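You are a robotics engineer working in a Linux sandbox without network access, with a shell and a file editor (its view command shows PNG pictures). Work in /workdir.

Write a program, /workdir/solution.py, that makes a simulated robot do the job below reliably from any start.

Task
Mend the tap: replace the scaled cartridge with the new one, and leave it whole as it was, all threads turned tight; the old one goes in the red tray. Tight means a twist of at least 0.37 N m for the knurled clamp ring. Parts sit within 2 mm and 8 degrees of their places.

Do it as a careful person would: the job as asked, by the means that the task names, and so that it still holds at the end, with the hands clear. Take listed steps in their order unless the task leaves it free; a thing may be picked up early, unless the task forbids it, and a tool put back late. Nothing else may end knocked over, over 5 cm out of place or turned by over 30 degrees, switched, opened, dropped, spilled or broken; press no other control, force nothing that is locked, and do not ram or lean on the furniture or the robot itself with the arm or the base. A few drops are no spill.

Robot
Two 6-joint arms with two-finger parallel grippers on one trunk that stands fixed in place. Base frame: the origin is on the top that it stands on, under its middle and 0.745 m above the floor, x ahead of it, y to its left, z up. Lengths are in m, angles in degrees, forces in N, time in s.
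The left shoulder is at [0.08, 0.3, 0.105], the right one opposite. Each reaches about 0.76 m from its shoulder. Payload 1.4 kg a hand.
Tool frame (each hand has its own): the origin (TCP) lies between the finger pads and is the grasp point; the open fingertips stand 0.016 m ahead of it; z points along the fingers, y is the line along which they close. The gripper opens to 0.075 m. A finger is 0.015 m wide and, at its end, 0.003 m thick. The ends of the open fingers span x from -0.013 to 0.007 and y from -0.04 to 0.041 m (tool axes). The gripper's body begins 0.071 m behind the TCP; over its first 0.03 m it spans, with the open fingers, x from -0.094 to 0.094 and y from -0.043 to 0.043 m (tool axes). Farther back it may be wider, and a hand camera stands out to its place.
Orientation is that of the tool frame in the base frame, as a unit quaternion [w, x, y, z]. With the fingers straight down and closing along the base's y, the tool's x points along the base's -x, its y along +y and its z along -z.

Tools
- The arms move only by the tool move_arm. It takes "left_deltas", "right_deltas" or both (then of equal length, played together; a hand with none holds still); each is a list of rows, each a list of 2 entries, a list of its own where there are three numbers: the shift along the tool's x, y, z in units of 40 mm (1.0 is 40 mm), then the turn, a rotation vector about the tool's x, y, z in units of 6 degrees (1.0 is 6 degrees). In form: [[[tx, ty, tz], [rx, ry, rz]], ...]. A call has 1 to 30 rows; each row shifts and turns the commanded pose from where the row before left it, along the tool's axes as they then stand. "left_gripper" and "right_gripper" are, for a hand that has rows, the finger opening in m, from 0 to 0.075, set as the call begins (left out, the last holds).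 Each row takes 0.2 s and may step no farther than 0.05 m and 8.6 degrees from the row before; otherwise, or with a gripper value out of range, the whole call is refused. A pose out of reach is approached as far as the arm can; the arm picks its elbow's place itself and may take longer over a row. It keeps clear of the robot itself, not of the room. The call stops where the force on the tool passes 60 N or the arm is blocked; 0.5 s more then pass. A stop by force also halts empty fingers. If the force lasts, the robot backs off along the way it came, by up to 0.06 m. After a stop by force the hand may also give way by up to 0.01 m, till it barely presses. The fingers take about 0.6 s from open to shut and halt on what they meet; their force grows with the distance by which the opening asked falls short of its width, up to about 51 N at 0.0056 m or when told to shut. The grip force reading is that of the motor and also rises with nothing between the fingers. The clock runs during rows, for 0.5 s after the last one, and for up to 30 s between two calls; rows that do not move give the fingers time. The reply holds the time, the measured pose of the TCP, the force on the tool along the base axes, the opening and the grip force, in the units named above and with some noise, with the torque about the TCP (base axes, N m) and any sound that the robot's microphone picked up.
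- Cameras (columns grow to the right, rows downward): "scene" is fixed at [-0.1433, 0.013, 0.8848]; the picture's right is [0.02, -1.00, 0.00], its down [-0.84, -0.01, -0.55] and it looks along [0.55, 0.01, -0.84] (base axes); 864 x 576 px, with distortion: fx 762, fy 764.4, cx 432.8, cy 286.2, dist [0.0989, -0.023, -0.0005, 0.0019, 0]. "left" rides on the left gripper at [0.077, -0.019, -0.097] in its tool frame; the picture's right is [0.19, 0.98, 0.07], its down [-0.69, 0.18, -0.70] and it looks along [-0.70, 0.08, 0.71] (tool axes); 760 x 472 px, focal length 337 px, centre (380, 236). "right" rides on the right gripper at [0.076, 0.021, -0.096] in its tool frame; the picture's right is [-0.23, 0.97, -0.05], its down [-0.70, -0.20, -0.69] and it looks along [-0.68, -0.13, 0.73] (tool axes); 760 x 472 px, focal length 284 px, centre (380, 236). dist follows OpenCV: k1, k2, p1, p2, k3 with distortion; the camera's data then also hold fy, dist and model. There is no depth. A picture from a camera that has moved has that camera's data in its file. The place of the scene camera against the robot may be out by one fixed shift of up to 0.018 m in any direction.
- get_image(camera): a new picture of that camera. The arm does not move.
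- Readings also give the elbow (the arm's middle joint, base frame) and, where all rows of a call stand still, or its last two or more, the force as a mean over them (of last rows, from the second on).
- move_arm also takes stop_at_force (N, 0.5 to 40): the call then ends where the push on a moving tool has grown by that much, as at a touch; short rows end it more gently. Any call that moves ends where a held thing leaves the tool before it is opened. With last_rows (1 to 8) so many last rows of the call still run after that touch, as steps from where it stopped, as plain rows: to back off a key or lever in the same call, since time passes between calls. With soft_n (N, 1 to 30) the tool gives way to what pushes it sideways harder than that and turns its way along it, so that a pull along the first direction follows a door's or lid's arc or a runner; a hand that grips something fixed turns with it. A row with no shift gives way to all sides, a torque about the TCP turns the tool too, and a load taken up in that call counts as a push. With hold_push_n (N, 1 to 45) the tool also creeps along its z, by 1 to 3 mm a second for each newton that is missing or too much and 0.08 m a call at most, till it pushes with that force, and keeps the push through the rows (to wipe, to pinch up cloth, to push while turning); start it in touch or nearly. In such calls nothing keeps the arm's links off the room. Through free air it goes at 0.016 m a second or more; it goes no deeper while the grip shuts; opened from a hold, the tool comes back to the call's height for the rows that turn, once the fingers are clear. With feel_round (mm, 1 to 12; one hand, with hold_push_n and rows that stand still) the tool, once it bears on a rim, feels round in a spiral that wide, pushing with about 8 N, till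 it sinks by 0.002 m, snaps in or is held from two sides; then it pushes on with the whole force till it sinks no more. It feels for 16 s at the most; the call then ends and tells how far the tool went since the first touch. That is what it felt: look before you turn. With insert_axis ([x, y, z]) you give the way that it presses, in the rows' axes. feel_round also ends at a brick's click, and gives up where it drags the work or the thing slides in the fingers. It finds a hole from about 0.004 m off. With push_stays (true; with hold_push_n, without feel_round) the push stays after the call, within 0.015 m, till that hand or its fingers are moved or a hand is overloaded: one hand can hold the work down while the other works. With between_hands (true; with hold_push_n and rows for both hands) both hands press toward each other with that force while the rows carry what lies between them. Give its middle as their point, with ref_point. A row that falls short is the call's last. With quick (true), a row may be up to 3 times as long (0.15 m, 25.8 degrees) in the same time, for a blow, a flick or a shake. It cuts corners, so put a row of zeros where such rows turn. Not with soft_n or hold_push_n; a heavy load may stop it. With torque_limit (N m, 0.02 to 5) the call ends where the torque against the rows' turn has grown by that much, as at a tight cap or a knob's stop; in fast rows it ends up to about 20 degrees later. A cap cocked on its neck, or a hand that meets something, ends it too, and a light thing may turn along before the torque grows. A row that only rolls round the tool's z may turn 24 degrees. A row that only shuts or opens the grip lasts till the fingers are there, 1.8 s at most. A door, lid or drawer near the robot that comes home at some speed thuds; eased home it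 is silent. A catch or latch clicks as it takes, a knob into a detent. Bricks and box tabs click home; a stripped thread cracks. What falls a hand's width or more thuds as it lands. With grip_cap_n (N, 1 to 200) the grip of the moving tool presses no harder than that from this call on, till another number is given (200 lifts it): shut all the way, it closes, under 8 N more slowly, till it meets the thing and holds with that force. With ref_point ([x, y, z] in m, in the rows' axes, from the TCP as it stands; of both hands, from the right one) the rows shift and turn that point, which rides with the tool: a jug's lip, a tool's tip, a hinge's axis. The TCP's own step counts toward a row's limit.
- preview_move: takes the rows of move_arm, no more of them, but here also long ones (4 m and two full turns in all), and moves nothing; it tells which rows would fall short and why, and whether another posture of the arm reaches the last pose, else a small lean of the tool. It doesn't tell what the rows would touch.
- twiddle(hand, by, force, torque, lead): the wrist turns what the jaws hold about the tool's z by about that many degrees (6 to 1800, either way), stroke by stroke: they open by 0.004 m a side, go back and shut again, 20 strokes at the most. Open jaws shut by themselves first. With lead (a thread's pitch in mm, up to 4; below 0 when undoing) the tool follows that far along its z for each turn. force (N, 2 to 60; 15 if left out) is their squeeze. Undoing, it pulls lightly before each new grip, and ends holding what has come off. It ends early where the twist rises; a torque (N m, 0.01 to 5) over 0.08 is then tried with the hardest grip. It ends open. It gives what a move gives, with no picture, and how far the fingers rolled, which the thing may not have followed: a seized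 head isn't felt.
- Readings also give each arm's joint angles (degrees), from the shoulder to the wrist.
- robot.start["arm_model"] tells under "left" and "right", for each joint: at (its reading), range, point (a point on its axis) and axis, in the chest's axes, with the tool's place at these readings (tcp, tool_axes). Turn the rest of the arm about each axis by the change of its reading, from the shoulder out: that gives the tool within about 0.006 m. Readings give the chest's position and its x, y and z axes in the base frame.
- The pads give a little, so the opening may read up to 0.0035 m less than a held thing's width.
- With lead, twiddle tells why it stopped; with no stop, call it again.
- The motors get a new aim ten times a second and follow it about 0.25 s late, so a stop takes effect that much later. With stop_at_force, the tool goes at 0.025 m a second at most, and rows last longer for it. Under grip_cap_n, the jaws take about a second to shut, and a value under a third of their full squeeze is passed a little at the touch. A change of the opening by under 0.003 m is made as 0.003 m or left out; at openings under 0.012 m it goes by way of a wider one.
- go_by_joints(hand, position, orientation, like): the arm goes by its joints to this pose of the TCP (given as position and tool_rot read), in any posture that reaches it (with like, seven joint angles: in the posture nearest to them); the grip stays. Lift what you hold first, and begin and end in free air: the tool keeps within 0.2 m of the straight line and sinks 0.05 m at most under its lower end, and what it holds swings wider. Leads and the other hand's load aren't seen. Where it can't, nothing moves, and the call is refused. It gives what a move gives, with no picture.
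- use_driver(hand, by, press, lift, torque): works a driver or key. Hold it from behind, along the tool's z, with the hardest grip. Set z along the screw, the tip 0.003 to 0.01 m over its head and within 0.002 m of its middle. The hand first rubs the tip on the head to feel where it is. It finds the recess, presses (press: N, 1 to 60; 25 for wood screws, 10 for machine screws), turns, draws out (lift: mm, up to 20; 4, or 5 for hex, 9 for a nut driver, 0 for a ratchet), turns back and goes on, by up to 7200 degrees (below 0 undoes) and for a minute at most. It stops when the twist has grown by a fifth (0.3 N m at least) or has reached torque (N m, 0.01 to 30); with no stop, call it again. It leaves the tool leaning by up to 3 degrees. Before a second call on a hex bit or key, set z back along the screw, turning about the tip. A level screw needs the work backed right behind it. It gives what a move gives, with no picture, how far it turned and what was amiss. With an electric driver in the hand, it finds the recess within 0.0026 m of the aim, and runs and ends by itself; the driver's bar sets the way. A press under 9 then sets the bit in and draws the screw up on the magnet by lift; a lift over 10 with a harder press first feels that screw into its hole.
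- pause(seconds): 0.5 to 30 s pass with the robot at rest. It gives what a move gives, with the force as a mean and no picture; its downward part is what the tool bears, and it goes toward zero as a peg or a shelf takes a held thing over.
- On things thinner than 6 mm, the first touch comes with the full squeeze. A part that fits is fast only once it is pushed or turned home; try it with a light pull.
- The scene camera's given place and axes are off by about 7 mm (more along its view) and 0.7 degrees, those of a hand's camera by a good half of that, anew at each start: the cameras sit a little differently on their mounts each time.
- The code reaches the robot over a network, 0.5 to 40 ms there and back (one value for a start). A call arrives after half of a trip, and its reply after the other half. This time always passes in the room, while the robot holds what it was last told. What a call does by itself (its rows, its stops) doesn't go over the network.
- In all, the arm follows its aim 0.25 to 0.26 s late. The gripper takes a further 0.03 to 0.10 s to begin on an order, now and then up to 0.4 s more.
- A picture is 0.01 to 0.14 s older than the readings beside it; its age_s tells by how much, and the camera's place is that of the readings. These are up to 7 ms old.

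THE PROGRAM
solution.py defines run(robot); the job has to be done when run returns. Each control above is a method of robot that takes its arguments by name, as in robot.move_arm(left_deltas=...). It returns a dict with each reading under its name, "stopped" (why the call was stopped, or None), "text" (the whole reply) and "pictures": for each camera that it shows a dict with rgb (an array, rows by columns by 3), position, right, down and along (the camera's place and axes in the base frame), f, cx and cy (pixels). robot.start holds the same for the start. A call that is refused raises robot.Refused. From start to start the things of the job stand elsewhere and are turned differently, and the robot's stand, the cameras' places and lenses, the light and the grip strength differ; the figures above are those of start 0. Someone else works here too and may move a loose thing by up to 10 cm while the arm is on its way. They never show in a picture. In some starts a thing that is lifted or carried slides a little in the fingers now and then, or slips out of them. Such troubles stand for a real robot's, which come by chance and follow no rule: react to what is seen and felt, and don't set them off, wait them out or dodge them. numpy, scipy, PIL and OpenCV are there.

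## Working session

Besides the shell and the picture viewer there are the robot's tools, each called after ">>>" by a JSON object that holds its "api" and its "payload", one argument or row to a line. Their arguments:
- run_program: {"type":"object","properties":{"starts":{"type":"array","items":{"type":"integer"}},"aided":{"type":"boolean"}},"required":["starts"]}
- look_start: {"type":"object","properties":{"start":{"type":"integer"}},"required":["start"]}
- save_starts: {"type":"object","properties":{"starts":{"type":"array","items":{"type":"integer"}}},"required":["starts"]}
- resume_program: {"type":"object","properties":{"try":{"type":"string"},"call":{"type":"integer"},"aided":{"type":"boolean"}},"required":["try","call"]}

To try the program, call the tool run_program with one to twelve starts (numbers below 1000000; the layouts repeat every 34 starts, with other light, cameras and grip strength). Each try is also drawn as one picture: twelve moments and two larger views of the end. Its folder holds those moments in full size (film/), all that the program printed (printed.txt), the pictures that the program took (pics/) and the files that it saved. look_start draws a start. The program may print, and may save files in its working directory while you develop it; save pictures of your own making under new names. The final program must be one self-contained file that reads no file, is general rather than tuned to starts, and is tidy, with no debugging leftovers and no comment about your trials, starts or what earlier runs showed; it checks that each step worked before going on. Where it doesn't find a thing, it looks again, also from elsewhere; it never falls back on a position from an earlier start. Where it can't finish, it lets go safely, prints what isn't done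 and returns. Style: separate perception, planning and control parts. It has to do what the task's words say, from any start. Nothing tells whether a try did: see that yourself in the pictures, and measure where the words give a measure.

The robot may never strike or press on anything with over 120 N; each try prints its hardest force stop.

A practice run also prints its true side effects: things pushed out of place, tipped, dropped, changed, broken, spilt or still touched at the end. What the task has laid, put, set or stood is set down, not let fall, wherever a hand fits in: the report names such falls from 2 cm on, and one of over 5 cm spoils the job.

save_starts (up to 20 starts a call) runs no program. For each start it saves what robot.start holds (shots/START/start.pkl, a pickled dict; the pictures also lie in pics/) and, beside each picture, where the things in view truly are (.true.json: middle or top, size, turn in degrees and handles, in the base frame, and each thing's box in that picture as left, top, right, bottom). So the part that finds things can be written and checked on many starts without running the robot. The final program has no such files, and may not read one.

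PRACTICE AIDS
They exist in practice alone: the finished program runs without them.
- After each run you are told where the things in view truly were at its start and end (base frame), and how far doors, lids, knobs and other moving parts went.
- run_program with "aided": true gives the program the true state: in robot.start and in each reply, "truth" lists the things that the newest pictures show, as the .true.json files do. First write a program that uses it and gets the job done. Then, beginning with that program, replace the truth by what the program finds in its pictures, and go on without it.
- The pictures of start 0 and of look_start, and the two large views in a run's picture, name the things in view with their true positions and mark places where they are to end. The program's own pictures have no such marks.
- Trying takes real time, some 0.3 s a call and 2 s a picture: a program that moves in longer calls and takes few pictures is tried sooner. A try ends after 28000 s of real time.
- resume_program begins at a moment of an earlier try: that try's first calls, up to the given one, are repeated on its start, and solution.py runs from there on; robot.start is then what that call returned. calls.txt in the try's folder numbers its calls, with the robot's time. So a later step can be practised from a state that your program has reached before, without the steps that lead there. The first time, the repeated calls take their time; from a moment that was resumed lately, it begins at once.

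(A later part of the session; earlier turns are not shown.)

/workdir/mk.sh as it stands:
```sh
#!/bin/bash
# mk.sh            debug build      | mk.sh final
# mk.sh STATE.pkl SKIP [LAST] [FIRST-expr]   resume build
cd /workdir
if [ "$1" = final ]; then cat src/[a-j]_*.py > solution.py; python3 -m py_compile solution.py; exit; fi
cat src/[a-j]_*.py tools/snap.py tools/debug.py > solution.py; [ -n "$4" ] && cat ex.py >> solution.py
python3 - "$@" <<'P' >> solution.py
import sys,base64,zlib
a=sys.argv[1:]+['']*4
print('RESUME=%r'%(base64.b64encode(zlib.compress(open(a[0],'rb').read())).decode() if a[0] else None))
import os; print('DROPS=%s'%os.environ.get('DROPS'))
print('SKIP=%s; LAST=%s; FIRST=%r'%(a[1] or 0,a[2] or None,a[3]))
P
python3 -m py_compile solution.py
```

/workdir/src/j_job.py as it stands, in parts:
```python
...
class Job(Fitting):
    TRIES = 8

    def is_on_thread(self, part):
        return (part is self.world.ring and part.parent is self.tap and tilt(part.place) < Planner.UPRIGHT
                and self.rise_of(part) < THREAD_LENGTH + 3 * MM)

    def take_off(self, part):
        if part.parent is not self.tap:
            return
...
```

```bash
cd /workdir && cat src/h_plan.py
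```

```text
# ======================================================================================
# Planning: where to grip, to look and to put things down, and how to get there
# ======================================================================================

def raised(T, height):
    return shift(z=height) @ T


def drawn(T, height, back=0.0):
    """A tool pose drawn out of a grip: upward in the plane of the fingers, and back toward the camera's side."""
    T = np.array(T)
    upward = unit(UP - T[..., :3, 1] * T[..., 2, 1:2])
    T[..., :3, 3] += upward * height + np.cross(upward, T[..., :3, 1]) * back
    return T


def lookout(grip):
    """From where the hand's camera sees what is to be gripped: above it, and the farther back the more it leans."""
    return drawn(grip, 45 * MM, np.clip(-66 * grip[..., 2, :1], 0, 25) * MM)


def grid(half, step):
    """Points on a level square around the origin."""
    marks = np.arange(-round(half / step), round(half / step) + 1) * step
    return np.array([(x, y, 0) for x in marks for y in marks], float)


def shortfall(value, wanted):
    """A cost that is one where the value is zero, and zero where it is as great as wanted."""
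    return np.maximum(1 - value / wanted, 0) ** 2


class Unreachable(Trouble):
    """The arm cannot take a pose that is needed."""


def cheapest(options, costs, purpose):
    best = int(np.argmin(costs))
    if not np.isfinite(costs[best]):
        raise Unreachable("no reachable pose to " + purpose)
    return options[best]


class Planner:
    LEAN = 22 * DEG  # the usual lean of the tool, at which the wedge of a finger points straight down
    UPRIGHT = 14 * DEG  # the greatest tilt at which a part is still taken by its proper grip
    TURNED = 2.0  # what it costs to put a round part back turned otherwise than it was

    def __init__(self, world):
        self.world = world

    def gap(self, points, ignore=()):
        """How far points are from the things that no hand holds."""
        gaps = self.world.from_trunk(points)
        for thing in self.world.things:
            if self.world.known(thing) and thing not in ignore and thing.parent not in self.world.hands:
                for solid in thing.model.bulk:
                    gaps = np.minimum(gaps, solid.distance(apply(inverse(thing.place @ solid.frame), points)))
        return gaps

    def clearance(self, hand, joints, opening=None, ignore=(), travelling=False):
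        """How near an arm comes to anything in each posture. In travel its load and fingertips count in full."""
        held = self.world.held_by(hand)
        load = apply(held.pose, held.model.hull) if held and travelling else np.zeros((0, 3))
        middles, radii = hand.balls(joints, opening, load=load)
        trunk, wrist = len(hand.bulk.trunk), hand.bulk.first_of_hand - 2

        def between(first, first_radii, second, second_radii):
            return (length(first[:, :, None] - second[:, None]) - first_radii[:, None] - second_radii).min((1, 2))

        other_middles, other_radii = next(other for other in self.world.hands if other is not hand).balls()
        as_read = hand.balls(joints - hand.offsets, opening, load=load)[0]
        from_itself = between(as_read[:, :trunk], radii[:trunk], as_read[:, wrist:], radii[wrist:])
        above = middles[..., 2] - radii - self.world.table.position[2] - Tray.FLOOR
        return np.min([(self.gap(middles[:, trunk:], ignore) - radii[trunk:]).min(1),
                       above[:, trunk:][:, travelling | (radii[trunk:] > 5 * MM)].min(1),
                       between(middles[:, trunk:], radii[trunk:], other_middles[None], other_radii) - 12 * MM,
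                       2 * (from_itself - 11 * MM)], 0)

    def is_hemmed_in(self, hand):
        return self.clearance(hand, hand.joints[None], travelling=True)[0] < 15 * MM

    def cost(self, hand, targets, opening=None, ignore=(), graze=0.0):
        """How awkward each tool pose is; infinite where it cannot be taken, even by grazing things so deep."""
        joints, short = hand.readings_for(targets)
        margin = np.minimum(hand.chain.margin(joints), (joints[:, 2] - hand.chain.low[2]) / 3 - 3 * DEG)
        costs = np.full(len(joints), np.inf)
        fine = np.flatnonzero((short < 0.3 * MM) & (margin > 2 * DEG))
        if len(fine):
            clearance = self.clearance(hand, joints[fine], opening, ignore)
            overlap = np.maximum(2 * MM - clearance, 0)
            costs[fine] = (2 * shortfall(margin[fine], 10 * DEG) + 0.2 * joints[fine, 5] ** 2
                           + sum(3 * shortfall(length(joints[fine] - bad), 50 * DEG) for bad in hand.troubled)
                           + np.where(overlap <= graze, 4 * shortfall(clearance, 25 * MM) + overlap / MM, np.inf))
        return costs.reshape(np.shape(targets)[:-2])

    def route(self, hand, target, opening=None):
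        """Joint readings along a clear way to a tool pose."""
        (goal,), (short,) = hand.readings_for(target)
        if short > 1 * MM or hand.chain.margin(goal) < 0:
            raise Unreachable("a pose is out of reach")

        def detour(joints, height, inward):
            T = hand.chain.forward(joints)
            away = (T[:3, 3] - hand.chain.foot) * [1, 1, 0]
            T = pose(UP * height + unit(away) * np.clip(0.27 - length(away), -inward, inward)) @ T
            return hand.chain.solve(T, joints, 2 * DEG, 0.03)[0][0] if height or inward else joints

        def rated(corners):
            way = np.vstack([np.linspace(a, b, int(np.abs(b - a).max() / (4 * DEG)) + 2)
                             for a, b in zip(corners, corners[1:])])
            gone = np.r_[0, np.cumsum(np.abs(np.diff(way, axis=0)) @ [0.3, 0.2, 0.2, 0.1, 0.1, 0.08])]
            clearance = self.clearance(hand, way, opening, travelling=True)
            wanted = np.min([clearance[0] + 0.15 * gone, clearance[-1] + 0.15 * (gone[-1] - gone), 0 * gone + 0.028], 0)
            return np.max(wanted - clearance), gone[-1], way

        heights = (0, 0.04, 0.09, 0.15)
        ways = [rated([hand.joints, goal])]
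        for first, last, inward in sorted(itertools.product(heights, heights, (0, 0.1)), key=sum)[1:]:
            if ways[-1][0] < 4 * MM:
                break
            ways.append(rated([hand.joints, detour(hand.joints, first, inward), detour(goal, last, inward), goal]))
        return min(ways, key=lambda way: max(way[0], 4 * MM) + 0.01 * way[1])[2]

    def rest(self, hand, outward=20 * DEG):
        """A raised pose, turned away from the other arm."""
        direction = outward * np.sign(hand.chain.foot[1])
        return pose(hand.chain.foot) @ turn(z=direction) @ shift(0.25, 0, 0.2) @ leaning(0, self.LEAN)

    def viewpoint(self, hand, point, distance, leans=(0, 12, 24), ignore=(), rate=lambda rays: 0.0):
        """A tool pose whose camera sees a point past the fingertips, or failing that beside them.

        rate gives a cost for each line of sight.
        """
        for sides in ((0,), (-30, -15, 15, 30)):
            choices = list(itertools.product(range(0, 360, 15), leans, (1, 0.8, 1.4), sides))
            angles, slants, shares, asides = (np.array(choices) * [DEG, DEG, 1, DEG]).T
            rays = np.array([(turn(y=-22 * DEG) @ turn(x=aside))[:3, 2] for aside in asides])
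            options = np.array([pose(point) @ leaning(angle, lean) @ pose(-hand.camera.pose[:3, 3] - distance * ray)
                                for angle, lean, ray in zip(angles, slants, shares[:, None] * rays)])
            rays = (options[:, :3, :3] @ rays[..., None])[..., 0]
            sights = point - rays[:, None] * np.linspace(0.03, distance, 10)[:, None]
            blocked = np.clip(1 - self.gap(sights, ignore).min(1) / 0.02, 0, 2)
            costs = self.cost(hand, options, OPEN) + 3 * blocked + rate(rays) + 20 * (shares - 1) ** 2
            if np.isfinite(costs.min()):
                break
        return cheapest(options, costs + 15 * shortfall(options[:, 2, 3], 0.09), "look from")

    def close_up(self, hand, thing, earlier):
        """A viewpoint near a thing, unlike the earlier lines of sight. A round part shows best along its axis."""
        def rate(rays):
            return (sum(6 * np.exp(-6 * length(rays - ray) ** 2) for ray in earlier)
                    + (not thing.model.period) * 8 * shortfall(np.abs(rays @ thing.place[:3, 2]), 0.8))

        return self.viewpoint(hand, thing.middle, 0.14 + 2.5 * thing.model.size, (0, 12, 24, 36),
                              self.world.members(thing), rate)

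    def hold(self, hand):
        """Where the shut fingers press on the tap's plate, rolled so that the hand stays low."""
        tap = self.world.tap
        outward = bearing(tap.position - hand.chain.foot)
        other = bearing(tap.position - self.world.left.chain.foot)
        choices = np.array(list(itertools.product(range(-40, 41, 10), (46, 52), (90, -90)))) * DEG
        options = [pose(tap.position + UP * PLATE_TOP) @ turn(z=outward + aside) @ shift(-41 * MM) @ leaning(0, lean)
                   @ turn(z=roll) @ inverse(FINGERTIP) for aside, lean, roll in choices]
        costs = self.cost(hand, [T @ shift(z=-25 * MM) for T in options], 0.0)
        costs += self.cost(hand, options, 0.0, self.world.members(tap)) + 2 * np.cos(outward + choices[:, 0] - other)
        costs += 3 * choices[:, 0] ** 2 - 4 * choices[:, 1] - 0.3 * choices[:, 2]
        return cheapest(options, costs, "hold the tap")

    def on_tap(self):
        return [thing for thing in self.world.things if self.world.tap in (thing, thing.parent)]

    def cost_on_tap(self, part, grips):
        """What it costs the left hand to slide a part on or off the tap with each of the grips."""
        seated = self.world.tap.place @ shift(z=part.model.seat) @ np.array(grips)
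        costs = sum(self.cost(self.world.left, shift(z=height) @ seated, part.model.width + 0.02, self.on_tap())
                    for height in (0, part.model.lift + 15 * MM))
        return np.where((seated[..., 2, 0] < -0.15) & (seated[..., 2, 2] < -0.7), costs, np.inf)

    def cost_to_pick(self, hand, part, grips, width=None):
        """What each grip costs. The robot does not let open fingers come near its own fixed parts."""
        targets = part.place @ np.array(grips)
        ignore = self.on_tap() if part.parent is self.world.tap else [part]
        opening, graze = min((width or part.model.width) + 0.02, OPEN), 7 * MM * bool(width)
        tips = np.array([T @ FINGERTIP @ shift(y=side * OPEN / 2) for T in (targets, lookout(targets))
                         for side in (-1, 1)])
        costs = self.cost(hand, targets, opening, ignore, graze) + 0.5 * self.cost(hand, lookout(targets), OPEN, ignore)
        return np.where(self.world.from_trunk(tips[..., :3, 3]).min(0) > 12 * MM, costs, np.inf)

    def grips(self, part):
        """The grips of a part by lean and direction, as they are taken and as they end up, and a cost for each."""
        model, leans = part.model, np.array([-26, -14, -2, 6, 14, 22, 30, 39]) * DEG
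        taken, final = (np.array([[model.grip(direction, lean) for direction in directions] for lean in leans])
                        for directions in (model.directions, model.squared(model.directions)))
        askew = np.abs(model.directions - model.squared(model.directions))
        return taken, final, 6 * (leans[:, None] - self.LEAN) ** 2 + askew * (200 if part.seated else 12)

    def can_pick(self, hand, part):
        """Whether a part stands so that the hand can take it by its proper grip."""
        return tilt(part.place) < self.UPRIGHT and np.isfinite(self.cost_to_pick(hand, part, self.grips(part)[0])).any()

    def makeshift(self, hand, part):
        """A grip for a part that lies anyhow, with which it can best be turned upright: its cost, pose and width."""
        options, level = [(np.inf, None, None)], np.array([np.sin(6 * DEG), 0, np.cos(6 * DEG)])
        for (grips, width, cost), depth in itertools.product(part.model.makeshift, np.array([8, 5, 2, 0, -2]) * MM):
            tools = part.place @ grips @ shift(z=depth)
            corners = np.array([(x, y, 14, 1 / MM) for x in (-4, 7) for y in np.array([-1, 1]) * (width / MM / 2 + 13)])
            above = (tools @ corners.T * MM)[:, 2].min(1) - self.world.floor(part.middle)
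            grips = (grips @ shift(z=depth))[(tools[:, 2, 2] < -0.7) & (tools[:, 2, 0] < 0.55) & (above > 3.5 * MM)]
            if len(grips):
                askew, tilted = (part.place @ grips)[:, 2, 1], np.arccos(np.clip(-grips[:, 2, :3] @ level, -1, 1))
                costs = (self.cost_to_pick(hand, part, grips, width) + 12 * askew ** 2 - 200 * depth
                         + 9 * np.maximum(tilted - 32 * DEG, 0) + cost)
                options.append((costs.min(), grips[costs.argmin()], width))
        return min(options, key=lambda option: option[0])

    def grip_anyhow(self, hand, part):
        """Like the next two, this gives the tool's pose in the part's frame, and the width if the grip is makeshift."""
        cost, grip, width = self.makeshift(hand, part)
        return cheapest([(grip, width)], [cost], "grip the " + part.name)

    def grip_to_remove(self, hand, part):
        grips, _, costs = self.grips(part)
        costs = costs + self.cost_to_pick(hand, part, grips)
        if part.parent is self.world.tap:
            costs += self.cost_on_tap(part, grips)
        return cheapest(grips.reshape(-1, 4, 4), costs.ravel(), "grip the " + part.name), None

    def grip_to_fit(self, hand, part):
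        """A grip for a standing part, if possible one with which it can go on the tap."""
        grips, final, costs = self.grips(part)
        later = self.cost_on_tap(part, final)
        if not part.model.period:
            later = np.minimum(later, later.min(1, keepdims=True) + self.TURNED)
        costs = costs + np.minimum(later, 10) + self.cost_to_pick(hand, part, grips)
        return cheapest(grips.reshape(-1, 4, 4), costs.ravel(), "grip the " + part.name), None

    def ways_out(self, part):
        """The level shifts by which a part can be pushed, and what it costs to have it where each ends."""
        ways = np.array([turn(z=angle * DEG)[:3, 0] * far for angle in range(0, 360, 15) for far in (0.045, 0.09)])
        hull = apply(part.place, part.model.hull)
        room = self.gap(hull + ways[:, None, None] * np.linspace(0, 1, 8)[:, None, None], [part]).min(2)
        reach = np.min([length((part.middle + ways - hand.chain.foot)[:, :2]) for hand in self.world.hands], 0)
        costs = 7 * np.log(reach / 0.29) ** 2 + 8 * shortfall(room[:, -1], 60 * MM)
        free = room.min(1) > min(room[0, 0], 0) - 3 * MM
        return zip(ways[free], costs[free])

    def pushes(self, part):
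        """How shut fingertips can shift a part: their first and last point, whether that is in its hole, and a cost."""
        hole = np.r_[part.middle[:2], apply(part.place, part.model.hull)[:, 2].max() - 9 * MM]
        result = []
        for way, cost in self.ways_out(part):
            for (point, radius), spare in itertools.product(part.model.lumps, (8 * MM, 20 * MM, 36 * MM)):
                foot = np.r_[apply(part.place, point)[:2], self.world.floor(part.middle) + 9 * MM] - unit(way) * radius
                result.append((foot - unit(way) * spare, foot + way, False, cost + 5))
            if not part.model.period and abs(part.place[2, 2]) > np.cos(self.UPRIGHT):
                result.append((hole, hole + 1.1 * way, True, cost))
        return [push for push in result if self.gap(np.array(push[:2]), [part]).min() > 4 * MM]

    def shove(self, part):
        """How a part is best pushed to a freer place: by which hand, and from and to which pose of it."""
        turns = np.array([leaning(side * DEG, lean * DEG) @ turn(z=roll * DEG) @ inverse(FINGERTIP)
                          for side in range(0, 360, 20) for lean in (12, 26, 40, 54) for roll in range(0, 360, 20)])
        options, pushes = [(np.inf, None)], self.pushes(part)
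        for hand in self.world.hands:
            costs = self.cost(hand, pose(part.middle) @ turns, 0.0, [part], 10 * MM) + 4 * turns[:, 2, :3] @ WEDGE
            handy = turns[np.argsort(costs)[:min(np.isfinite(costs).sum(), 120)]]
            for first, last, in_hole, cost in pushes if len(handy) else ():
                chosen, costs = handy, cost + (4 + 20 * in_hole) * (1 + handy[:, 2, :3] @ WEDGE)
                for share, out in ((0, 0), (1, 0), (0.5, 0), (0, 45 * MM), (1, 45 * MM)):
                    targets = pose(first + share * (last - first)) @ chosen @ pose(-out * WEDGE)
                    costs = costs + 0.5 * self.cost(hand, targets, 0.0, [part] if share or in_hole else [])
                    chosen, costs = chosen[np.argsort(costs)[:40]], np.sort(costs)[:40]
                    if np.isinf(costs[0]):
                        break
                options.append((costs[0], (hand, pose(first) @ chosen[0], pose(last) @ chosen[0])))
        costs, options = zip(*options)
        return cheapest(options, costs, "push the " + part.name + " clear")

    def fitting_turn(self, part):
        """By how much a held part is best turned against the tap, or None if it cannot go on as it is held."""
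        angles = np.zeros(1) if part.model.period else part.model.directions
        costs = self.cost_on_tap(part, [turn(z=angle) @ inverse(part.pose) for angle in angles])
        costs += self.TURNED * (angles != 0)
        fits = np.isfinite(costs.min()) and part.parent is self.world.left and not part.makeshift
        return angles[np.argmin(costs)] if fits else None

    def press(self, part):
        """The left tool's pose on the tap with the fingertips on a part's crown, such that the wrist bears little."""
        hand, model, (height, width) = self.world.left, part.model, np.array(part.model.crown) * MM
        grips = [model.grip(angle * DEG, lean * DEG) for angle in range(0, 360, 10) for lean in (16, 22, 28, 36)]
        options = drawn(grips, model.seat + height - model.tips + 4 * MM, -3 * MM)
        targets = raised(self.world.tap.place @ options, 12 * MM)
        levers = hand.chain.slopes(hand.readings_for(targets)[0])[1][:, 2, 3:]
        costs = self.cost(hand, targets, width, self.on_tap()) + 50 * length(levers)
        return cheapest(options, costs, "press on the " + part.name)

    def stroke(self, longest=170 * DEG):
        """The lean, and the lowest and highest direction, between which the left hand can turn the ring."""
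        ring, hand, step = self.world.ring, self.world.left, 5 * DEG
        ahead = bearing(-apply(inverse(self.world.tap.place), hand.chain.foot))
        angles = ahead + np.arange(-19, 20) * step
        options = []
        for lean in (16 * DEG, self.LEAN, 28 * DEG):
            grips = np.array([ring.model.grip(angle, lean) for angle in angles])
            costs = self.cost(hand, self.world.tap.place @ shift(z=ring.model.seat + 10 * MM) @ grips, OPEN,
                              self.on_tap())
            for first, last in itertools.combinations(range(len(angles)), 2):
                if 5 <= last - first <= round(longest / step):
                    options.append((costs[first:last + 1].max() - 0.12 * (last - first) + abs(lean - 18 * DEG),
                                    lean, angles[first], angles[last]))
        return cheapest(options, [option[0] for option in options], "turn the ring")[1:]

    def crowding(self, part, points, rim=0.0):
        """What it costs that sets of a part's points come near other things, or near the wall of a tray."""
        room = self.gap(points, [part]).min(1) - rim
        elbow_room = self.gap(points, [part, self.world.grey_tray, self.world.red_tray]).min(1) - rim
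        return np.where(room > 7 * MM, 2 * shortfall(room, 25 * MM) + 4 * shortfall(elbow_room, 70 * MM), np.inf)

    def attitudes(self, part):
        """How a held part may be put down, best first: upright, so that it rights itself, or on its side."""
        axis = np.array(part.model.roll_axis or part.pose[1, :3] * [1, 1, 0], float)
        axis = unit(axis) * (1 if np.cross(UP, part.pose[2, :3]) @ axis > 0 else -1)
        angles = [*np.arange(0, part.model.righting + DEG, 10 * DEG), *np.arange(90, 126, 7) * DEG]
        return [turn(*axis * angle) for angle in angles[:None if part.makeshift else 1]]

    def spots(self, hand, part, positions, position_costs):
        """Poses of a held part at the given positions, and what each costs."""
        positions = np.c_[positions[:, :2], self.world.floor(positions)]
        hull, grip = part.model.hull, inverse(part.pose)
        position_costs = position_costs + self.crowding(part, positions[:, None] + [UP * 5 * MM, UP * 60 * MM],
                                                        length(hull[hull[:, 2] < 5 * MM, :2]).max())
        chosen, result = np.argsort(position_costs)[:80:3 if part.makeshift else 1], []
        for attitude in self.attitudes(part):
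            lift = raised(attitude, -part.model.lowest(attitude))
            places = np.array([pose(position) @ turn(z=angle) @ lift
                               for position in positions[chosen] for angle in np.arange(18) * 20 * DEG])
            costs = (np.repeat(position_costs[chosen], 18) + 5 * tilt(attitude)
                     + self.cost(hand, places @ grip, min(part.width + 0.025, OPEN), [part]))
            best = np.argsort(costs)[:300]
            places, costs = places[best], costs[best]
            costs += self.crowding(part, np.array([apply(T, hull) for T in places]))
            costs += 0.3 * sum(self.cost(hand, above, OPEN, [part])
                               for above in (raised(places @ grip, 45 * MM), lookout(places @ grip)))
            result.append((places, costs))
        return map(np.concatenate, zip(*result))

    def tray_spot(self, hand, part, holding_joints):
        """Where in the red tray to stand a held part, clear of the arm that holds the tap; None if out of reach."""
        tray, (middles, radii) = self.world.red_tray, self.world.right.balls(holding_joints, 0.0)
        positions = apply(tray.place, grid(33 * MM, 11 * MM))
        room = (length(positions[:, None] + UP * part.model.tips - middles) - radii).min(1)
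        costs = 10 * length(positions - tray.position) + 9 * shortfall(room, 0.06)
        places, costs = self.spots(hand, part, positions, costs)
        return places[np.argmin(costs)] if np.isfinite(costs.min()) else None

    def parking(self, hand, part, taker):
        """Where to stand a held part until a hand takes it again: between the things, where there is surely table."""
        world, tray, foot = self.world, self.world.grey_tray, taker.chain.foot
        corners = np.vstack([apply(tray.place, grid(1, 1) * [*tray.model.half, 0]),
                             apply(world.tap.place, grid(55 * MM, 55 * MM)), world.left.chain.foot, np.zeros(3)])
        sides, positions = ConvexHull(corners[:, :2]).equations, apply(tray.place, grid(0.48, 16 * MM))
        positions = positions[(positions[:, :2] @ sides[:, :2].T + sides[:, 2]).max(1) < 0]
        costs = sum(7 * np.log(length((positions - user.chain.foot)[:, :2]) / 0.29) ** 2 for user in (hand, taker))
        places, costs = self.spots(hand, part, positions, costs + (world.inside(tray, positions) < 0))
        as_on_tap = heading(world.tap.place) - bearing(world.tap.position - foot) + bearing(places[:, :3, 3] - foot)
        costs -= (1.5 if part.model.period else 0.5) * np.cos(bearing(places[:, :3, 0]) - as_on_tap)
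        return cheapest(places, costs, "put the " + part.name + " down")
```

>>> {"api": "resume_program", "payload": {
  "try": "054_start237",
  "call": 358,
  "aided": true
}}

```text
start 237: the program ran to its end; ended at 902 s after 97 calls; force stops 0; side effects: none; picture: runs/063_start237/film.png
truly, at the start (base frame, m): spare basin mixer middle [0.258, 0.122, 0.056], turned -95.0 degrees; new cartridge middle [0.406, 0.259, 0.034], turned -29.0 degrees; dome cover middle [0.29, 0.119, 0.116], turned -95.0 degrees; mixer lever middle [0.257, 0.122, 0.153], turned -95.0 degrees; lever plug middle [0.29, 0.119, 0.163], turned -95.0 degrees; red tray top [0.224, -0.128, 0.0], turned -129.0 degrees; orange t-shirt middle [0.381, -0.247, 0.018], its own corners (two of the hem, then the upper outer ends) [[0.434, -0.261, -0.001], [0.374, -0.249, -0.003], [0.395, -0.179, -0.003], [0.34, -0.363, -0.003]], the middle of its top edge [0.323, -0.245, -0.002], 22% lying open; grey spares tray middle [0.48, 0.276, 0.002], turned -109.0 degrees; red tray middle [0.224, -0.128, 0.01], turned -129.0 degrees; mixer leaflet middle [0.629, 0.038, 0.128], turned -130.0 degrees
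truly, at the end (base frame, m): spare basin mixer middle [0.259, 0.124, 0.056], turned -94.0 degrees; dome cover middle [0.291, 0.122, 0.116], turned -95.0 degrees; mixer lever middle [0.258, 0.124, 0.153], turned -94.0 degrees; lever plug middle [0.291, 0.122, 0.163], turned -94.0 degrees; scaled cartridge middle [0.224, -0.125, 0.034], turned -160.0 degrees; red tray top [0.224, -0.128, 0.0], turned -129.0 degrees; orange t-shirt middle [0.381, -0.247, 0.018], its own corners (two of the hem, then the upper outer ends) [[0.434, -0.261, -0.001], [0.374, -0.249, -0.003], [0.395, -0.179, -0.003], [0.34, -0.363, -0.003]], the middle of its top edge [0.323, -0.245, -0.002], 22% lying open; grey spares tray middle [0.48, 0.276, 0.002], turned -109.0 degrees; red tray middle [0.224, -0.128, 0.01], turned -129.0 degrees
The tap is mended.
```

```bash
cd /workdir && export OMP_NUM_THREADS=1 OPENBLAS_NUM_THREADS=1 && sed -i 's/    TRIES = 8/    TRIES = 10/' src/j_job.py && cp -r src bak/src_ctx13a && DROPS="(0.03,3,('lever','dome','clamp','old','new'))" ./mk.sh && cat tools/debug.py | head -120
```

```text
import pickle, time, traceback, base64, zlib, functools
class D:
    drops=0; calls=0; clock=0; depth=0; out=None; truth=None; job=None; looks=None; cpu=0; fits=[]
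def say(*a):
    D.out.write('%4d %5.0f '%(D.calls,D.clock)+'  '*D.depth+' '.join(str(x) for x in a)+'\n'); D.out.flush()
class Proxy:
    def __init__(s,robot,start): s.r=robot; s.Refused=robot.Refused; s.start=start
    def __getattr__(s,name):
        def call(**k):
            h=D.job and D.job.world.held_by(D.job.world.left)
            if DROPS and h and 'left_deltas' in k and 'left_gripper' not in k and D.drops<DROPS[1] and h.name.split()[0] in DROPS[2]:
                by=[f.name for f in traceback.extract_stack()]
                if not {'push_home','let_go_on_tap','touch_down','release','start_on'}&set(by) and not ('pull_off' in by and D.job.rise_of(h)<0.004) and D.rng.random()<DROPS[0]*(1+len(k['left_deltas'])/4):
                    D.drops+=1; n=D.rng.integers(1,len(k['left_deltas'])+1); still=[[[0,0,0],[0,0,0]]]
                    call0(left_deltas=k['left_deltas'][:n]); say('!! TEST DROP',h.name,[b for b in by if hasattr(Job,b)][-2:])
                    call0(left_deltas=still*2,left_gripper=0.075); r=call0(left_deltas=still,left_gripper=0.0)
                    return dict(r,stopped='test drop')
            return call0(**k)
        def call0(**k):
            D.calls+=1
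            try: r=getattr(s.r,name)(**k)
            except s.r.Refused as e:
                say('!! REFUSED',name,str(e)[:200]); raise
            D.clock=r.get('clock',D.clock)
            if r.get('truth'): D.truth=r['truth']
            if name=='get_image':
                c=k['camera']; p=dict(r['pictures'][c]); p['png']=cv2.imencode('.png',np.asarray(p.pop('rgb'),np.uint8))[1]
                pickle.dump(dict(call=D.calls,cam=c,pic=p,state=snapshot(D.job.world),truth=r.get('truth')),D.looks); D.looks.flush()
            else:
                side=k.get('hand') or ('left' if 'left_deltas' in k else 'right')
                odd=[l for l in r['text'].split('\n') if l.strip() and not l.startswith(('clock','left','right','chest'))]
                say('.',name[:4],side[0],len(k.get(side+'_deltas',[])),{a:b for a,b in k.items() if a not in ('hand','position','orientation','like') and 'deltas' not in a} or '',
                    f1(np.array(r[side+'_position'])*1000),'w%.1f'%(r[side+'_gripper_width']*1000),'g%.0f'%r[side+'_finger_force'],'F',f1(r[side+'_wrist_force'],0),'Tz%.2f'%r[side+'_wrist_torque'][2],
                    ('!! '+str(r['stopped'])) if r['stopped'] else '',('## '+' | '.join(odd)[:250]) if odd else '')
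            return r
        return call
def nm(a):
    return getattr(a,'name',None) or getattr(a,'side',None) or getattr(a,'__name__',None) or ('%.4g'%a if isinstance(a,(int,float)) else a if isinstance(a,str) else '_')
def dump():
    j=D.job
    pickle.dump(dict(world=snapshot(j.world),start=D.start,arms=[{k:v for k,v in vars(a).items() if isinstance(v,(np.ndarray,float,int,bool))} for a in j.arms],
       job={k:v for k,v in vars(j).items() if isinstance(v,(str,float,int,bool,type(None),np.ndarray,set))},calls=D.calls),open('state_%d.pkl'%D.calls,'wb'))
def traced(cls,name):
    f=getattr(cls,name)
    @functools.wraps(f)
    def g(self,*a,**k):
        if name in ('attempt','screw_on_ring','line_up','start_on','twist_ring','fetch','recover'): dump()
        say('>'+name,*[nm(x) for x in a]); D.depth+=1
        try: return f(self,*a,**k)
        except Trouble as e:
            if not getattr(e,'said',0): say('!! TROUBLE',type(e).__name__,e); e.said=1
            raise
        finally: D.depth-=1
    setattr(cls,name,g)
for c_ in Job.__mro__[:-1]:
    for n_,f_ in list(vars(c_).items()):
        if callable(f_) and not n_.startswith('_') and n_ not in ('view','look','rise_of','over_seat','ring_grip','ring_arc','steps','travel','look_from_both_sides','hand_direction','press_tap','outlooks','close_ups'): traced(c_,n_)
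_best_fit=best_fit
def best_fit(*a,**k):
    f=_best_fit(*a,**k); D.fits=D.fits[-3:]+[f]; return f
_follow=View.follow
def follow(self,thing,*a,**k):
    w=self.world; D.fits=[]; cam=[n for n,c in w.cameras.items() if c is self.camera][0]; before=thing.within(self.camera)
    r=_follow(self,thing,*a,**k); extra=''
    if thing.parent in w.hands: extra+=' held'+six(thing.pose@turn(z=bearing(-inverse(thing.pose)[:3,0]))@turn(y=np.pi))
    if thing is not w.tap and w.known(w.tap) and length(thing.within(w.tap)[:2,3])<0.02:
        extra+=' ontap'+six(shift(z=-thing.model.seat)@thing.within(w.tap)@turn(z=0 if thing.model.period else -heading(thing.within(w.tap))))
        A,B=true_place(D.truth,'tap'),true_place(D.truth,thing.name)
        if A is not None and B is not None: extra+=' TRUE'+six(shift(z=-thing.model.seat)@inverse(A)@B,0)
    else:
        B=true_place(D.truth,thing.name)
        if B is not None and thing.parent not in w.hands: extra+=' err'+f1(np.r_[(thing.position-B[:3,3])*1000,wrap(heading(thing.place)-heading(B),thing.model.period or 1e-9)/DEG],0)
    say('see',cam[0],thing.name,r,'/'.join('%.2f'%f.support for f in D.fits),'n%d'%(D.fits[0].count if D.fits else 0),'d'+six(inverse(before)@thing.within(self.camera)),extra); return r
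View.follow=follow
_search=View.search
def search(self,thing,*a,**k):
    r=_search(self,thing,*a,**k); say('search',[n for n,c in self.world.cameras.items() if c is self.camera][0],thing.name,'%.2f'%r[0],six(r[1],0) if r[1] is not None else ''); return r
View.search=search
_key=View.key_scores
def key_scores(self,part,h):
    s=_key(self,part,h); b=h[np.argmax(s)]; B=true_place(D.truth,part.name)
    say('key %.0f'%(b/DEG),'%.1f'%s.max(),'next %.1f'%s[np.abs(wrap(h-b))>25*DEG].max(),'true %.0f'%(heading(B)/DEG%360) if B is not None else ''); return s
View.key_scores=key_scores
_bear=Arm.bear
def bear(self,way,*a,**k):
    try: return _bear(self,way,*a,**k)
    finally:
        w=self.world; h=w.held_by(self.hand)
        say('  bear',f1(k['force'],0) if 'force' in k else '','miss',six(pose(matrix=self.hand.place[:3,:3])@inverse(self.chain.forward(way[-1]))@self.chain.forward(self.hand.joints)@pose(matrix=self.hand.place[:3,:3].T)),
            ('ontap'+six(shift(z=-h.model.seat)@h.within(w.tap)@turn(z=0 if h.model.period else -heading(h.within(w.tap))))) if h and length(h.within(w.tap)[:2,3])<0.02 else '')
Arm.bear=bear
_send=Arm.send
def send(self,aims,*a,**k):
    rec=dict(side=self.side,aim0=self.aim.copy(),q0=self.hand.joints.copy(),aims=np.array(aims),by=[f.name for f in traceback.extract_stack()[-9:-1] if f.name!='g'],held=nm(self.world.held_by(self.hand) or ''),sag=self.sag.copy())
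    try: return _send(self,aims,*a,**k)
    finally: pickle.dump(dict(rec,q=self.hand.joints.copy(),call=D.calls,F=self.reply[self.side+'_wrist_force'],T=self.reply[self.side+'_wrist_torque']),D.moves); D.moves.flush()
Arm.send=send
_init=Job.__init__
def init(self,robot):
    _init(self,robot); D.job=self
    if RESUME:
        restore(self.world,RESUME['world']); vars(self).update(RESUME['job'])
        for a,d in zip(self.arms,RESUME['arms']): vars(a).update(d); a.take(robot.r.start)
Job.__init__=init
_steps=Job.steps
def steps(self):
    s=_steps(self)
    return (eval(FIRST,globals(),dict(j=self,w=self.world)) if FIRST else [])+s[SKIP:LAST]
Job.steps=steps
_run=run
def run(robot):
    global RESUME
    RESUME=pickle.loads(zlib.decompress(base64.b64decode(RESUME))) if isinstance(RESUME,str) else RESUME
    D.out=open('say.txt','w'); D.looks=open('looks.pkl','wb'); D.moves=open('moves.pkl','wb'); D.calls=RESUME['calls'] if RESUME else 0; D.truth=robot.start.get('truth')
    D.rng=np.random.default_rng(int(abs(sum(robot.start['pictures']['scene']['position']))*1e6)+D.calls if robot.start.get('pictures',{}).get('scene') else D.calls)
    start=RESUME['start'] if RESUME else robot.start
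    D.start=dict(start,pictures={c:dict(p,rgb=np.zeros((4,4,3),np.uint8)) for c,p in start['pictures'].items()})
    pickle.dump(start,D.looks); t0=time.process_time()
    try: _run(Proxy(robot,start))
    except Exception: say('!! CRASH',traceback.format_exc()); print(traceback.format_exc()[-500:])
```

>>> {"api": "run_program", "payload": {
  "starts": [64,65,66,67,68,69,70,71],
  "aided": true
}}

```text
start 64: the program ran to its end; ended at 632 s after 434 calls; force stops 0; side effects: none; picture: runs/064_start64/film.png
truly, at the start (base frame, m): spare basin mixer middle [0.305, 0.122, 0.058], turned -70.0 degrees; new cartridge middle [0.29, 0.333, 0.036], turned -12.0 degrees; dome cover middle [0.335, 0.133, 0.118], turned -70.0 degrees; mixer lever middle [0.304, 0.122, 0.155], turned -70.0 degrees; lever plug middle [0.335, 0.133, 0.164], turned -70.0 degrees; red tray top [0.328, -0.068, 0.002], turned -99.0 degrees; grey spares tray middle [0.358, 0.386, 0.004], turned -95.0 degrees; mixer leaflet middle [0.595, 0.252, 0.13], turned -96.0 degrees; red tray middle [0.328, -0.068, 0.012], turned -99.0 degrees; orange t-shirt middle [0.546, -0.083, 0.019], its own corners (two of the hem, then the upper outer ends) [[0.598, -0.064, 0.001], [0.541, -0.089, -0.001], [0.518, -0.019, -0.001], [0.579, -0.201, -0.001]], the middle of its top edge [0.497, -0.114, -0.001], 22% lying open
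truly, at the end (base frame, m): spare basin mixer middle [0.305, 0.124, 0.058], turned -71.0 degrees; dome cover middle [0.335, 0.135, 0.118], turned -73.0 degrees; mixer lever middle [0.304, 0.124, 0.155], turned -71.0 degrees; lever plug middle [0.335, 0.135, 0.164], turned -70.0 degrees; scaled cartridge middle [0.328, -0.066, 0.036], turned -60.0 degrees; red tray top [0.328, -0.068, 0.002], turned -99.0 degrees; grey spares tray middle [0.358, 0.386, 0.004], turned -95.0 degrees; mixer leaflet middle [0.595, 0.252, 0.13], turned -96.0 degrees; red tray middle [0.328, -0.068, 0.012], turned -99.0 degrees; orange t-shirt middle [0.546, -0.083, 0.019], its own corners (two of the hem, then the upper outer ends) [[0.598, -0.064, 0.001], [0.541, -0.089, -0.001], [0.518, -0.019, -0.001], [0.579, -0.201, -0.001]], the middle of its top edge [0.497, -0.114, -0.001], 22% lying open
Trouble: the lever slipped out of the fingers
Trouble: the clamp ring slipped out of the fingers
Trouble: the dome slipped out of the fingers
The tap is mended.

start 65: the program ran to its end; ended at 574 s after 380 calls; force stops 0; side effects: none; picture: runs/064_start65/film.png
truly, at the start (base frame, m): spare basin mixer middle [0.341, 0.164, 0.056], turned -104.0 degrees; new cartridge middle [0.254, 0.343, 0.034], turned 41.0 degrees; dome cover middle [0.372, 0.156, 0.117], turned -104.0 degrees; mixer lever middle [0.34, 0.164, 0.153], turned -104.0 degrees; lever plug middle [0.372, 0.156, 0.163], turned -104.0 degrees; red tray top [0.341, -0.07, 0.0], turned -80.0 degrees; grey spares tray middle [0.331, 0.378, 0.002], turned -97.0 degrees; mixer leaflet middle [0.589, 0.33, 0.129], turned -89.0 degrees; red tray middle [0.341, -0.07, 0.01], turned -80.0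 degrees; orange t-shirt middle [0.575, -0.048, 0.018], its own corners (two of the hem, then the upper outer ends) [[0.624, -0.023, -0.001], [0.571, -0.054, -0.002], [0.54, 0.012, -0.003], [0.624, -0.161, -0.002]], the middle of its top edge [0.531, -0.086, -0.002], 22% lying open
truly, at the end (base frame, m): spare basin mixer middle [0.342, 0.165, 0.056], turned -105.0 degrees; dome cover middle [0.373, 0.157, 0.117], turned -105.0 degrees; mixer lever middle [0.341, 0.165, 0.153], turned -104.0 degrees; lever plug middle [0.373, 0.157, 0.163], turned -104.0 degrees; scaled cartridge middle [0.341, -0.067, 0.034], turned 179.0 degrees; red tray top [0.341, -0.07, 0.0], turned -80.0 degrees; grey spares tray middle [0.331, 0.378, 0.002], turned -97.0 degrees; mixer leaflet middle [0.589, 0.33, 0.129], turned -89.0 degrees; red tray middle [0.341, -0.07, 0.01], turned -80.0 degrees
Trouble: test drop
Trouble: the clamp ring slipped out of the fingers
The tap is mended.

start 66: the program ran to its end; ended at 491 s after 255 calls; force stops 0; side effects: mixer leaflet is still touched; picture: runs/064_start66/film.png
truly, at the start (base frame, m): spare basin mixer middle [0.303, 0.16, 0.055], turned -93.0 degrees; new cartridge middle [0.18, 0.344, 0.033], turned 70.0 degrees; dome cover middle [0.335, 0.158, 0.116], turned -93.0 degrees; mixer lever middle [0.301, 0.16, 0.152], turned -93.0 degrees; lever plug middle [0.335, 0.158, 0.162], turned -93.0 degrees; red tray top [0.324, -0.048, -0.001], turned -99.0 degrees; mixer leaflet middle [0.533, 0.343, 0.128], turned -90.0 degrees; grey spares tray middle [0.279, 0.37, 0.001], turned -97.0 degrees; orange t-shirt middle [0.517, -0.064, 0.017], its own corners (two of the hem, then the upper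 outer ends) [[0.568, -0.042, -0.002], [0.513, -0.07, -0.003], [0.486, -0.002, -0.004], [0.559, -0.18, -0.003]], the middle of its top edge [0.471, -0.099, -0.003], 22% lying open; red tray middle [0.324, -0.048, 0.009], turned -99.0 degrees
truly, at the end (base frame, m): spare basin mixer middle [0.303, 0.161, 0.055], turned -94.0 degrees; new cartridge middle [0.18, 0.344, 0.033], turned 70.0 degrees; knurled clamp ring middle [0.224, 0.443, 0.007], turned 84.0 degrees; dome cover middle [0.153, 0.073, 0.012], turned -76.0 degrees; mixer lever middle [0.257, 0.434, 0.01], turned -19.0 degrees; lever plug middle [0.268, 0.459, 0.032], turned -19.0 degrees; scaled cartridge middle [0.553, 0.181, 0.013], turned -48.0 degrees; red tray top [0.324, -0.048, -0.001], turned -99.0 degrees; grey spares tray middle [0.279, 0.37, 0.001], turned -97.0 degrees; mixer leaflet middle [0.388, 0.59, 0.164], turned -122.0 degrees; red tray middle [0.324, -0.048, 0.009], turned -99.0 degrees; orange t-shirt middle [0.517, -0.064, 0.017], its own corners (two of the hem, then the upper outer ends) [[0.568, -0.042, -0.002], [0.513, -0.071, -0.003], [0.486, -0.002, -0.004], [0.559, -0.18, -0.003]], the middle of its top edge [0.471, -0.099, -0.003], 22% lying open
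Trouble: the dome slipped out of the fingers
Trouble: the old cartridge slipped out of the fingers
Trouble: the old cartridge is not where it was
Trouble: no reachable pose to push the old cartridge clear
Trouble: no reachable pose to push the old cartridge clear
Trouble: no reachable pose to push the old cartridge clear
Trouble: no reachable pose to push the old cartridge clear
Trouble: no reachable pose to push the old cartridge clear
Trouble: no reachable pose to push the old cartridge clear
Trouble: no reachable pose to push the old cartridge clear
Trouble: no reachable pose to push the old cartridge clear
Stopped: no reachable pose to push the old cartridge clear
Not done: move the old cartridge to the red tray; fit the new cartridge; screw the clamp ring tight; put on the dome; put on the lever; check that the old cartridge is still in the red tray

start 67: the program ran to its end; ended at 737 s after 456 calls; force stops 0; side effects: none; picture: runs/064_start67/film.png
truly, at the start (base frame, m): spare basin mixer middle [0.258, 0.122, 0.056], turned -95.0 degrees; new cartridge middle [0.406, 0.259, 0.034], turned -29.0 degrees; dome cover middle [0.29, 0.119, 0.116], turned -95.0 degrees; mixer lever middle [0.257, 0.122, 0.153], turned -95.0 degrees; lever plug middle [0.29, 0.119, 0.163], turned -95.0 degrees; red tray top [0.224, -0.128, 0.0], turned -129.0 degrees; orange t-shirt middle [0.381, -0.247, 0.018], its own corners (two of the hem, then the upper outer ends) [[0.434, -0.261, -0.001], [0.374, -0.249, -0.003], [0.395, -0.179, -0.003], [0.34, -0.363, -0.003]], the middle of its top edge [0.323, -0.245, -0.002], 22% lying open; grey spares tray middle [0.48, 0.276, 0.002], turned -109.0 degrees; red tray middle [0.224, -0.128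, 0.01], turned -129.0 degrees; mixer leaflet middle [0.629, 0.038, 0.128], turned -130.0 degrees
truly, at the end (base frame, m): spare basin mixer middle [0.259, 0.126, 0.056], turned -96.0 degrees; dome cover middle [0.291, 0.123, 0.116], turned -176.0 degrees; mixer lever middle [0.258, 0.126, 0.153], turned -95.0 degrees; lever plug middle [0.291, 0.123, 0.163], turned -95.0 degrees; scaled cartridge middle [0.221, -0.126, 0.034], turned -179.0 degrees; red tray top [0.224, -0.128, 0.0], turned -129.0 degrees; orange t-shirt middle [0.381, -0.247, 0.018], its own corners (two of the hem, then the upper outer ends) [[0.434, -0.261, -0.001], [0.374, -0.249, -0.003], [0.395, -0.179, -0.003], [0.34, -0.363, -0.003]], the middle of its top edge [0.323, -0.245, -0.002], 22% lying open; grey spares tray middle [0.48, 0.276, 0.002], turned -109.0 degrees; red tray middle [0.224, -0.128, 0.01], turned -129.0 degrees
Trouble: the dome slipped out of the fingers
Trouble: the old cartridge slipped out of the fingers
Trouble: the lever slipped out of the fingers
The tap is mended.

start 68: the program ran to its end; ended at 1587 s after 813 calls; force stops 0; side effects: none; picture: runs/064_start68/film.png
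truly, at the start (base frame, m): spare basin mixer middle [0.307, 0.074, 0.055], turned -125.0 degrees; new cartridge middle [0.359, 0.284, 0.033], turned -17.0 degrees; dome cover middle [0.333, 0.056, 0.115], turned -125.0 degrees; mixer lever middle [0.306, 0.075, 0.152], turned -125.0 degrees; lever plug middle [0.333, 0.056, 0.162], turned -125.0 degrees; red tray top [0.148, -0.054, -0.001], turned -131.0 degrees; grey spares tray middle [0.431, 0.299, 0.001], turned -123.0 degrees; orange t-shirt middle [0.337, -0.19, 0.017], its own corners (two of the hem, then the upper outer ends) [[0.39, -0.205, -0.002], [0.33, -0.192, -0.004], [0.352, -0.121, -0.004], [0.296, -0.306, -0.004]], the middle of its top edge [0.279, -0.187, -0.003], 22% lying open; mixer leaflet middle [0.59, 0.073, 0.127], turned -128.0 degrees; red tray middle [0.148, -0.054, 0.009], turned -131.0 degrees
truly, at the end (base frame, m): spare basin mixer middle [0.313, 0.089, 0.055], turned -124.0 degrees; dome cover middle [0.34, 0.071, 0.115], turned 121.0 degrees; mixer lever middle [0.312, 0.09, 0.152], turned -124.0 degrees; lever plug middle [0.34, 0.071, 0.162], turned -124.0 degrees; scaled cartridge middle [0.147, -0.048, 0.033], turned 180.0 degrees; red tray top [0.148, -0.054, -0.001], turned -131.0 degrees; grey spares tray middle [0.431, 0.299, 0.001], turned -123.0 degrees; orange t-shirt middle [0.337, -0.19, 0.016], its own corners (two of the hem, then the upper outer ends) [[0.39, -0.204, -0.002], [0.33, -0.192, -0.004], [0.352, -0.121, -0.004], [0.296, -0.306, -0.004]], the middle of its top edge [0.28, -0.187, -0.004], 22% lying open; mixer leaflet middle [0.59, 0.073, 0.127], turned -128.0 degrees; red tray middle [0.148, -0.054, 0.009], turned -131.0 degrees
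Trouble: the dome slipped out of the fingers
Trouble: the dome slipped out of the fingers
Trouble: test drop
Trouble: the new cartridge slipped out of the fingers
Trouble: the new cartridge slipped out of the fingers
Trouble: the new cartridge cannot be found
Trouble: the new cartridge cannot be found
Trouble: the new cartridge cannot be found
Trouble: the new cartridge cannot be found
Trouble: the dome is not where it was
The tap is mended.

start 69: the program ran to its end; ended at 802 s after 503 calls; force stops 0; side effects: none; picture: runs/064_start69/film.png
truly, at the start (base frame, m): spare basin mixer middle [0.229, 0.077, 0.053], turned -103.0 degrees; new cartridge middle [0.17, 0.27, 0.031], turned 84.0 degrees; dome cover middle [0.26, 0.07, 0.113], turned -103.0 degrees; mixer lever middle [0.228, 0.078, 0.15], turned -103.0 degrees; lever plug middle [0.26, 0.07, 0.16], turned -103.0 degrees; red tray top [0.276, -0.106, -0.003], turned -90.0 degrees; mixer leaflet middle [0.527, 0.263, 0.125], turned -92.0 degrees; grey spares tray middle [0.267, 0.294, -0.001], turned -94.0 degrees; orange t-shirt middle [0.524, -0.137, 0.015], its own corners (two of the hem, then the upper outer ends) [[0.573, -0.112, -0.004], [0.52, -0.143, -0.006], [0.489, -0.077, -0.006], [0.572, -0.25, -0.006]], the middle of its top edge [0.48, -0.174, -0.005], 22% lying open; red tray middle [0.276, -0.106, 0.007], turned -90.0 degrees
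truly, at the end (base frame, m): spare basin mixer middle [0.229, 0.077, 0.053], turned -102.0 degrees; dome cover middle [0.26, 0.071, 0.113], turned 148.0 degrees; mixer lever middle [0.228, 0.078, 0.15], turned -102.0 degrees; lever plug middle [0.26, 0.071, 0.16], turned -102.0 degrees; scaled cartridge middle [0.276, -0.127, 0.031], turned -160.0 degrees; grey spares tray middle [0.267, 0.294, -0.001], turned -94.0 degrees; mixer leaflet middle [0.527, 0.263, 0.125], turned -92.0 degrees; red tray middle [0.276, -0.106, 0.007], turned -90.0 degrees; orange t-shirt middle [0.524, -0.137, 0.015], its own corners (two of the hem, then the upper outer ends) [[0.573, -0.112, -0.004], [0.52, -0.143, -0.006], [0.489, -0.077, -0.006], [0.572, -0.25, -0.006]], the middle of its top edge [0.48, -0.174, -0.005], 22% lying open
Trouble: the dome slipped out of the fingers
Trouble: test drop
Trouble: a pose was out of reach
Trouble: a pose was out of reach
Trouble: a pose was out of reach
Trouble: a pose was out of reach
Trouble: a pose was out of reach
Trouble: the clamp ring slipped out of the fingers
The tap is mended.

start 70: the program ran to its end; ended at 790 s after 509 calls; force stops 0; side effects: none; picture: runs/064_start70/film.png
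truly, at the start (base frame, m): spare basin mixer middle [0.334, 0.132, 0.051], turned -115.0 degrees; new cartridge middle [0.219, 0.317, 0.029], turned -60.0 degrees; dome cover middle [0.363, 0.118, 0.111], turned -115.0 degrees; mixer lever middle [0.333, 0.133, 0.148], turned -115.0 degrees; lever plug middle [0.363, 0.118, 0.158], turned -115.0 degrees; red tray top [0.316, -0.099, -0.005], turned -74.0 degrees; mixer leaflet middle [0.544, 0.254, 0.123], turned -84.0 degrees; grey spares tray middle [0.271, 0.372, -0.003], turned -77.0 degrees; red tray middle [0.316, -0.099, 0.005], turned -74.0 degrees; orange t-shirt middle [0.534, -0.066, 0.013], its own corners (two of the hem, then the upper outer ends) [[0.583, -0.041, -0.006], [0.53, -0.072, -0.008], [0.498, -0.006, -0.008], [0.583, -0.179, -0.008]], the middle of its top edge [0.49, -0.103, -0.007], 22% lying open
truly, at the end (base frame, m): spare basin mixer middle [0.333, 0.132, 0.051], turned -114.0 degrees; dome cover middle [0.363, 0.119, 0.111], turned -114.0 degrees; mixer lever middle [0.332, 0.132, 0.148], turned -114.0 degrees; lever plug middle [0.363, 0.119, 0.158], turned -114.0 degrees; grey spares tray middle [0.272, 0.372, -0.003], turned -77.0 degrees; mixer leaflet middle [0.544, 0.254, 0.123], turned -84.0 degrees; red tray middle [0.316, -0.099, 0.005], turned -74.0 degrees; orange t-shirt middle [0.534, -0.066, 0.013], its own corners (two of the hem, then the upper outer ends) [[0.583, -0.041, -0.006], [0.53, -0.072, -0.008], [0.498, -0.006, -0.008], [0.583, -0.179, -0.008]], the middle of its top edge [0.49, -0.103, -0.007], 22% lying open
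Trouble: the old cartridge slipped out of the fingers
Trouble: the clamp ring slipped out of the fingers
The tap is mended.

start 71: the program ran to its end; ended at 809 s after 501 calls; force stops 0; side effects: none; picture: runs/064_start71/film.png
truly, at the start (base frame, m): spare basin mixer middle [0.36, 0.126, 0.053], turned -84.0 degrees; new cartridge middle [0.24, 0.309, 0.031], turned -108.0 degrees; dome cover middle [0.392, 0.129, 0.114], turned -84.0 degrees; mixer lever middle [0.359, 0.126, 0.15], turned -84.0 degrees; lever plug middle [0.392, 0.129, 0.16], turned -84.0 degrees; red tray top [0.342, -0.089, -0.003], turned -94.0 degrees; grey spares tray middle [0.301, 0.375, -0.001], turned -87.0 degrees; mixer leaflet middle [0.589, 0.242, 0.126], turned -90.0 degrees; red tray middle [0.342, -0.089, 0.007], turned -94.0 degrees; orange t-shirt middle [0.559, -0.079, 0.015], its own corners (two of the hem, then the upper outer ends) [[0.61, -0.057, -0.004], [0.555, -0.085, -0.005], [0.528, -0.016, -0.006], [0.6, -0.195, -0.005]], the middle of its top edge [0.513, -0.113, -0.005], 22% lying open
truly, at the end (base frame, m): spare basin mixer middle [0.36, 0.126, 0.053], turned -84.0 degrees; dome cover middle [0.392, 0.129, 0.114], turned 133.0 degrees; mixer lever middle [0.359, 0.126, 0.15], turned -84.0 degrees; lever plug middle [0.392, 0.129, 0.16], turned -84.0 degrees; grey spares tray middle [0.301, 0.375, -0.001], turned -87.0 degrees; mixer leaflet middle [0.589, 0.242, 0.126], turned -90.0 degrees; red tray middle [0.342, -0.089, 0.007], turned -94.0 degrees; orange t-shirt middle [0.559, -0.079, 0.015], its own corners (two of the hem, then the upper outer ends) [[0.61, -0.057, -0.004], [0.555, -0.085, -0.005],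 [0.528, -0.016, -0.006], [0.6, -0.195, -0.005]], the middle of its top edge [0.513, -0.113, -0.005], 22% lying open
Trouble: the clamp ring slipped out of the fingers
Trouble: the clamp ring slipped out of the fingers
Trouble: the dome is not where it was
Trouble: the lever slipped out of the fingers
Trouble: a pose is out of reach
Trouble: a pose is out of reach
Trouble: a pose is out of reach
The tap is mended.
```

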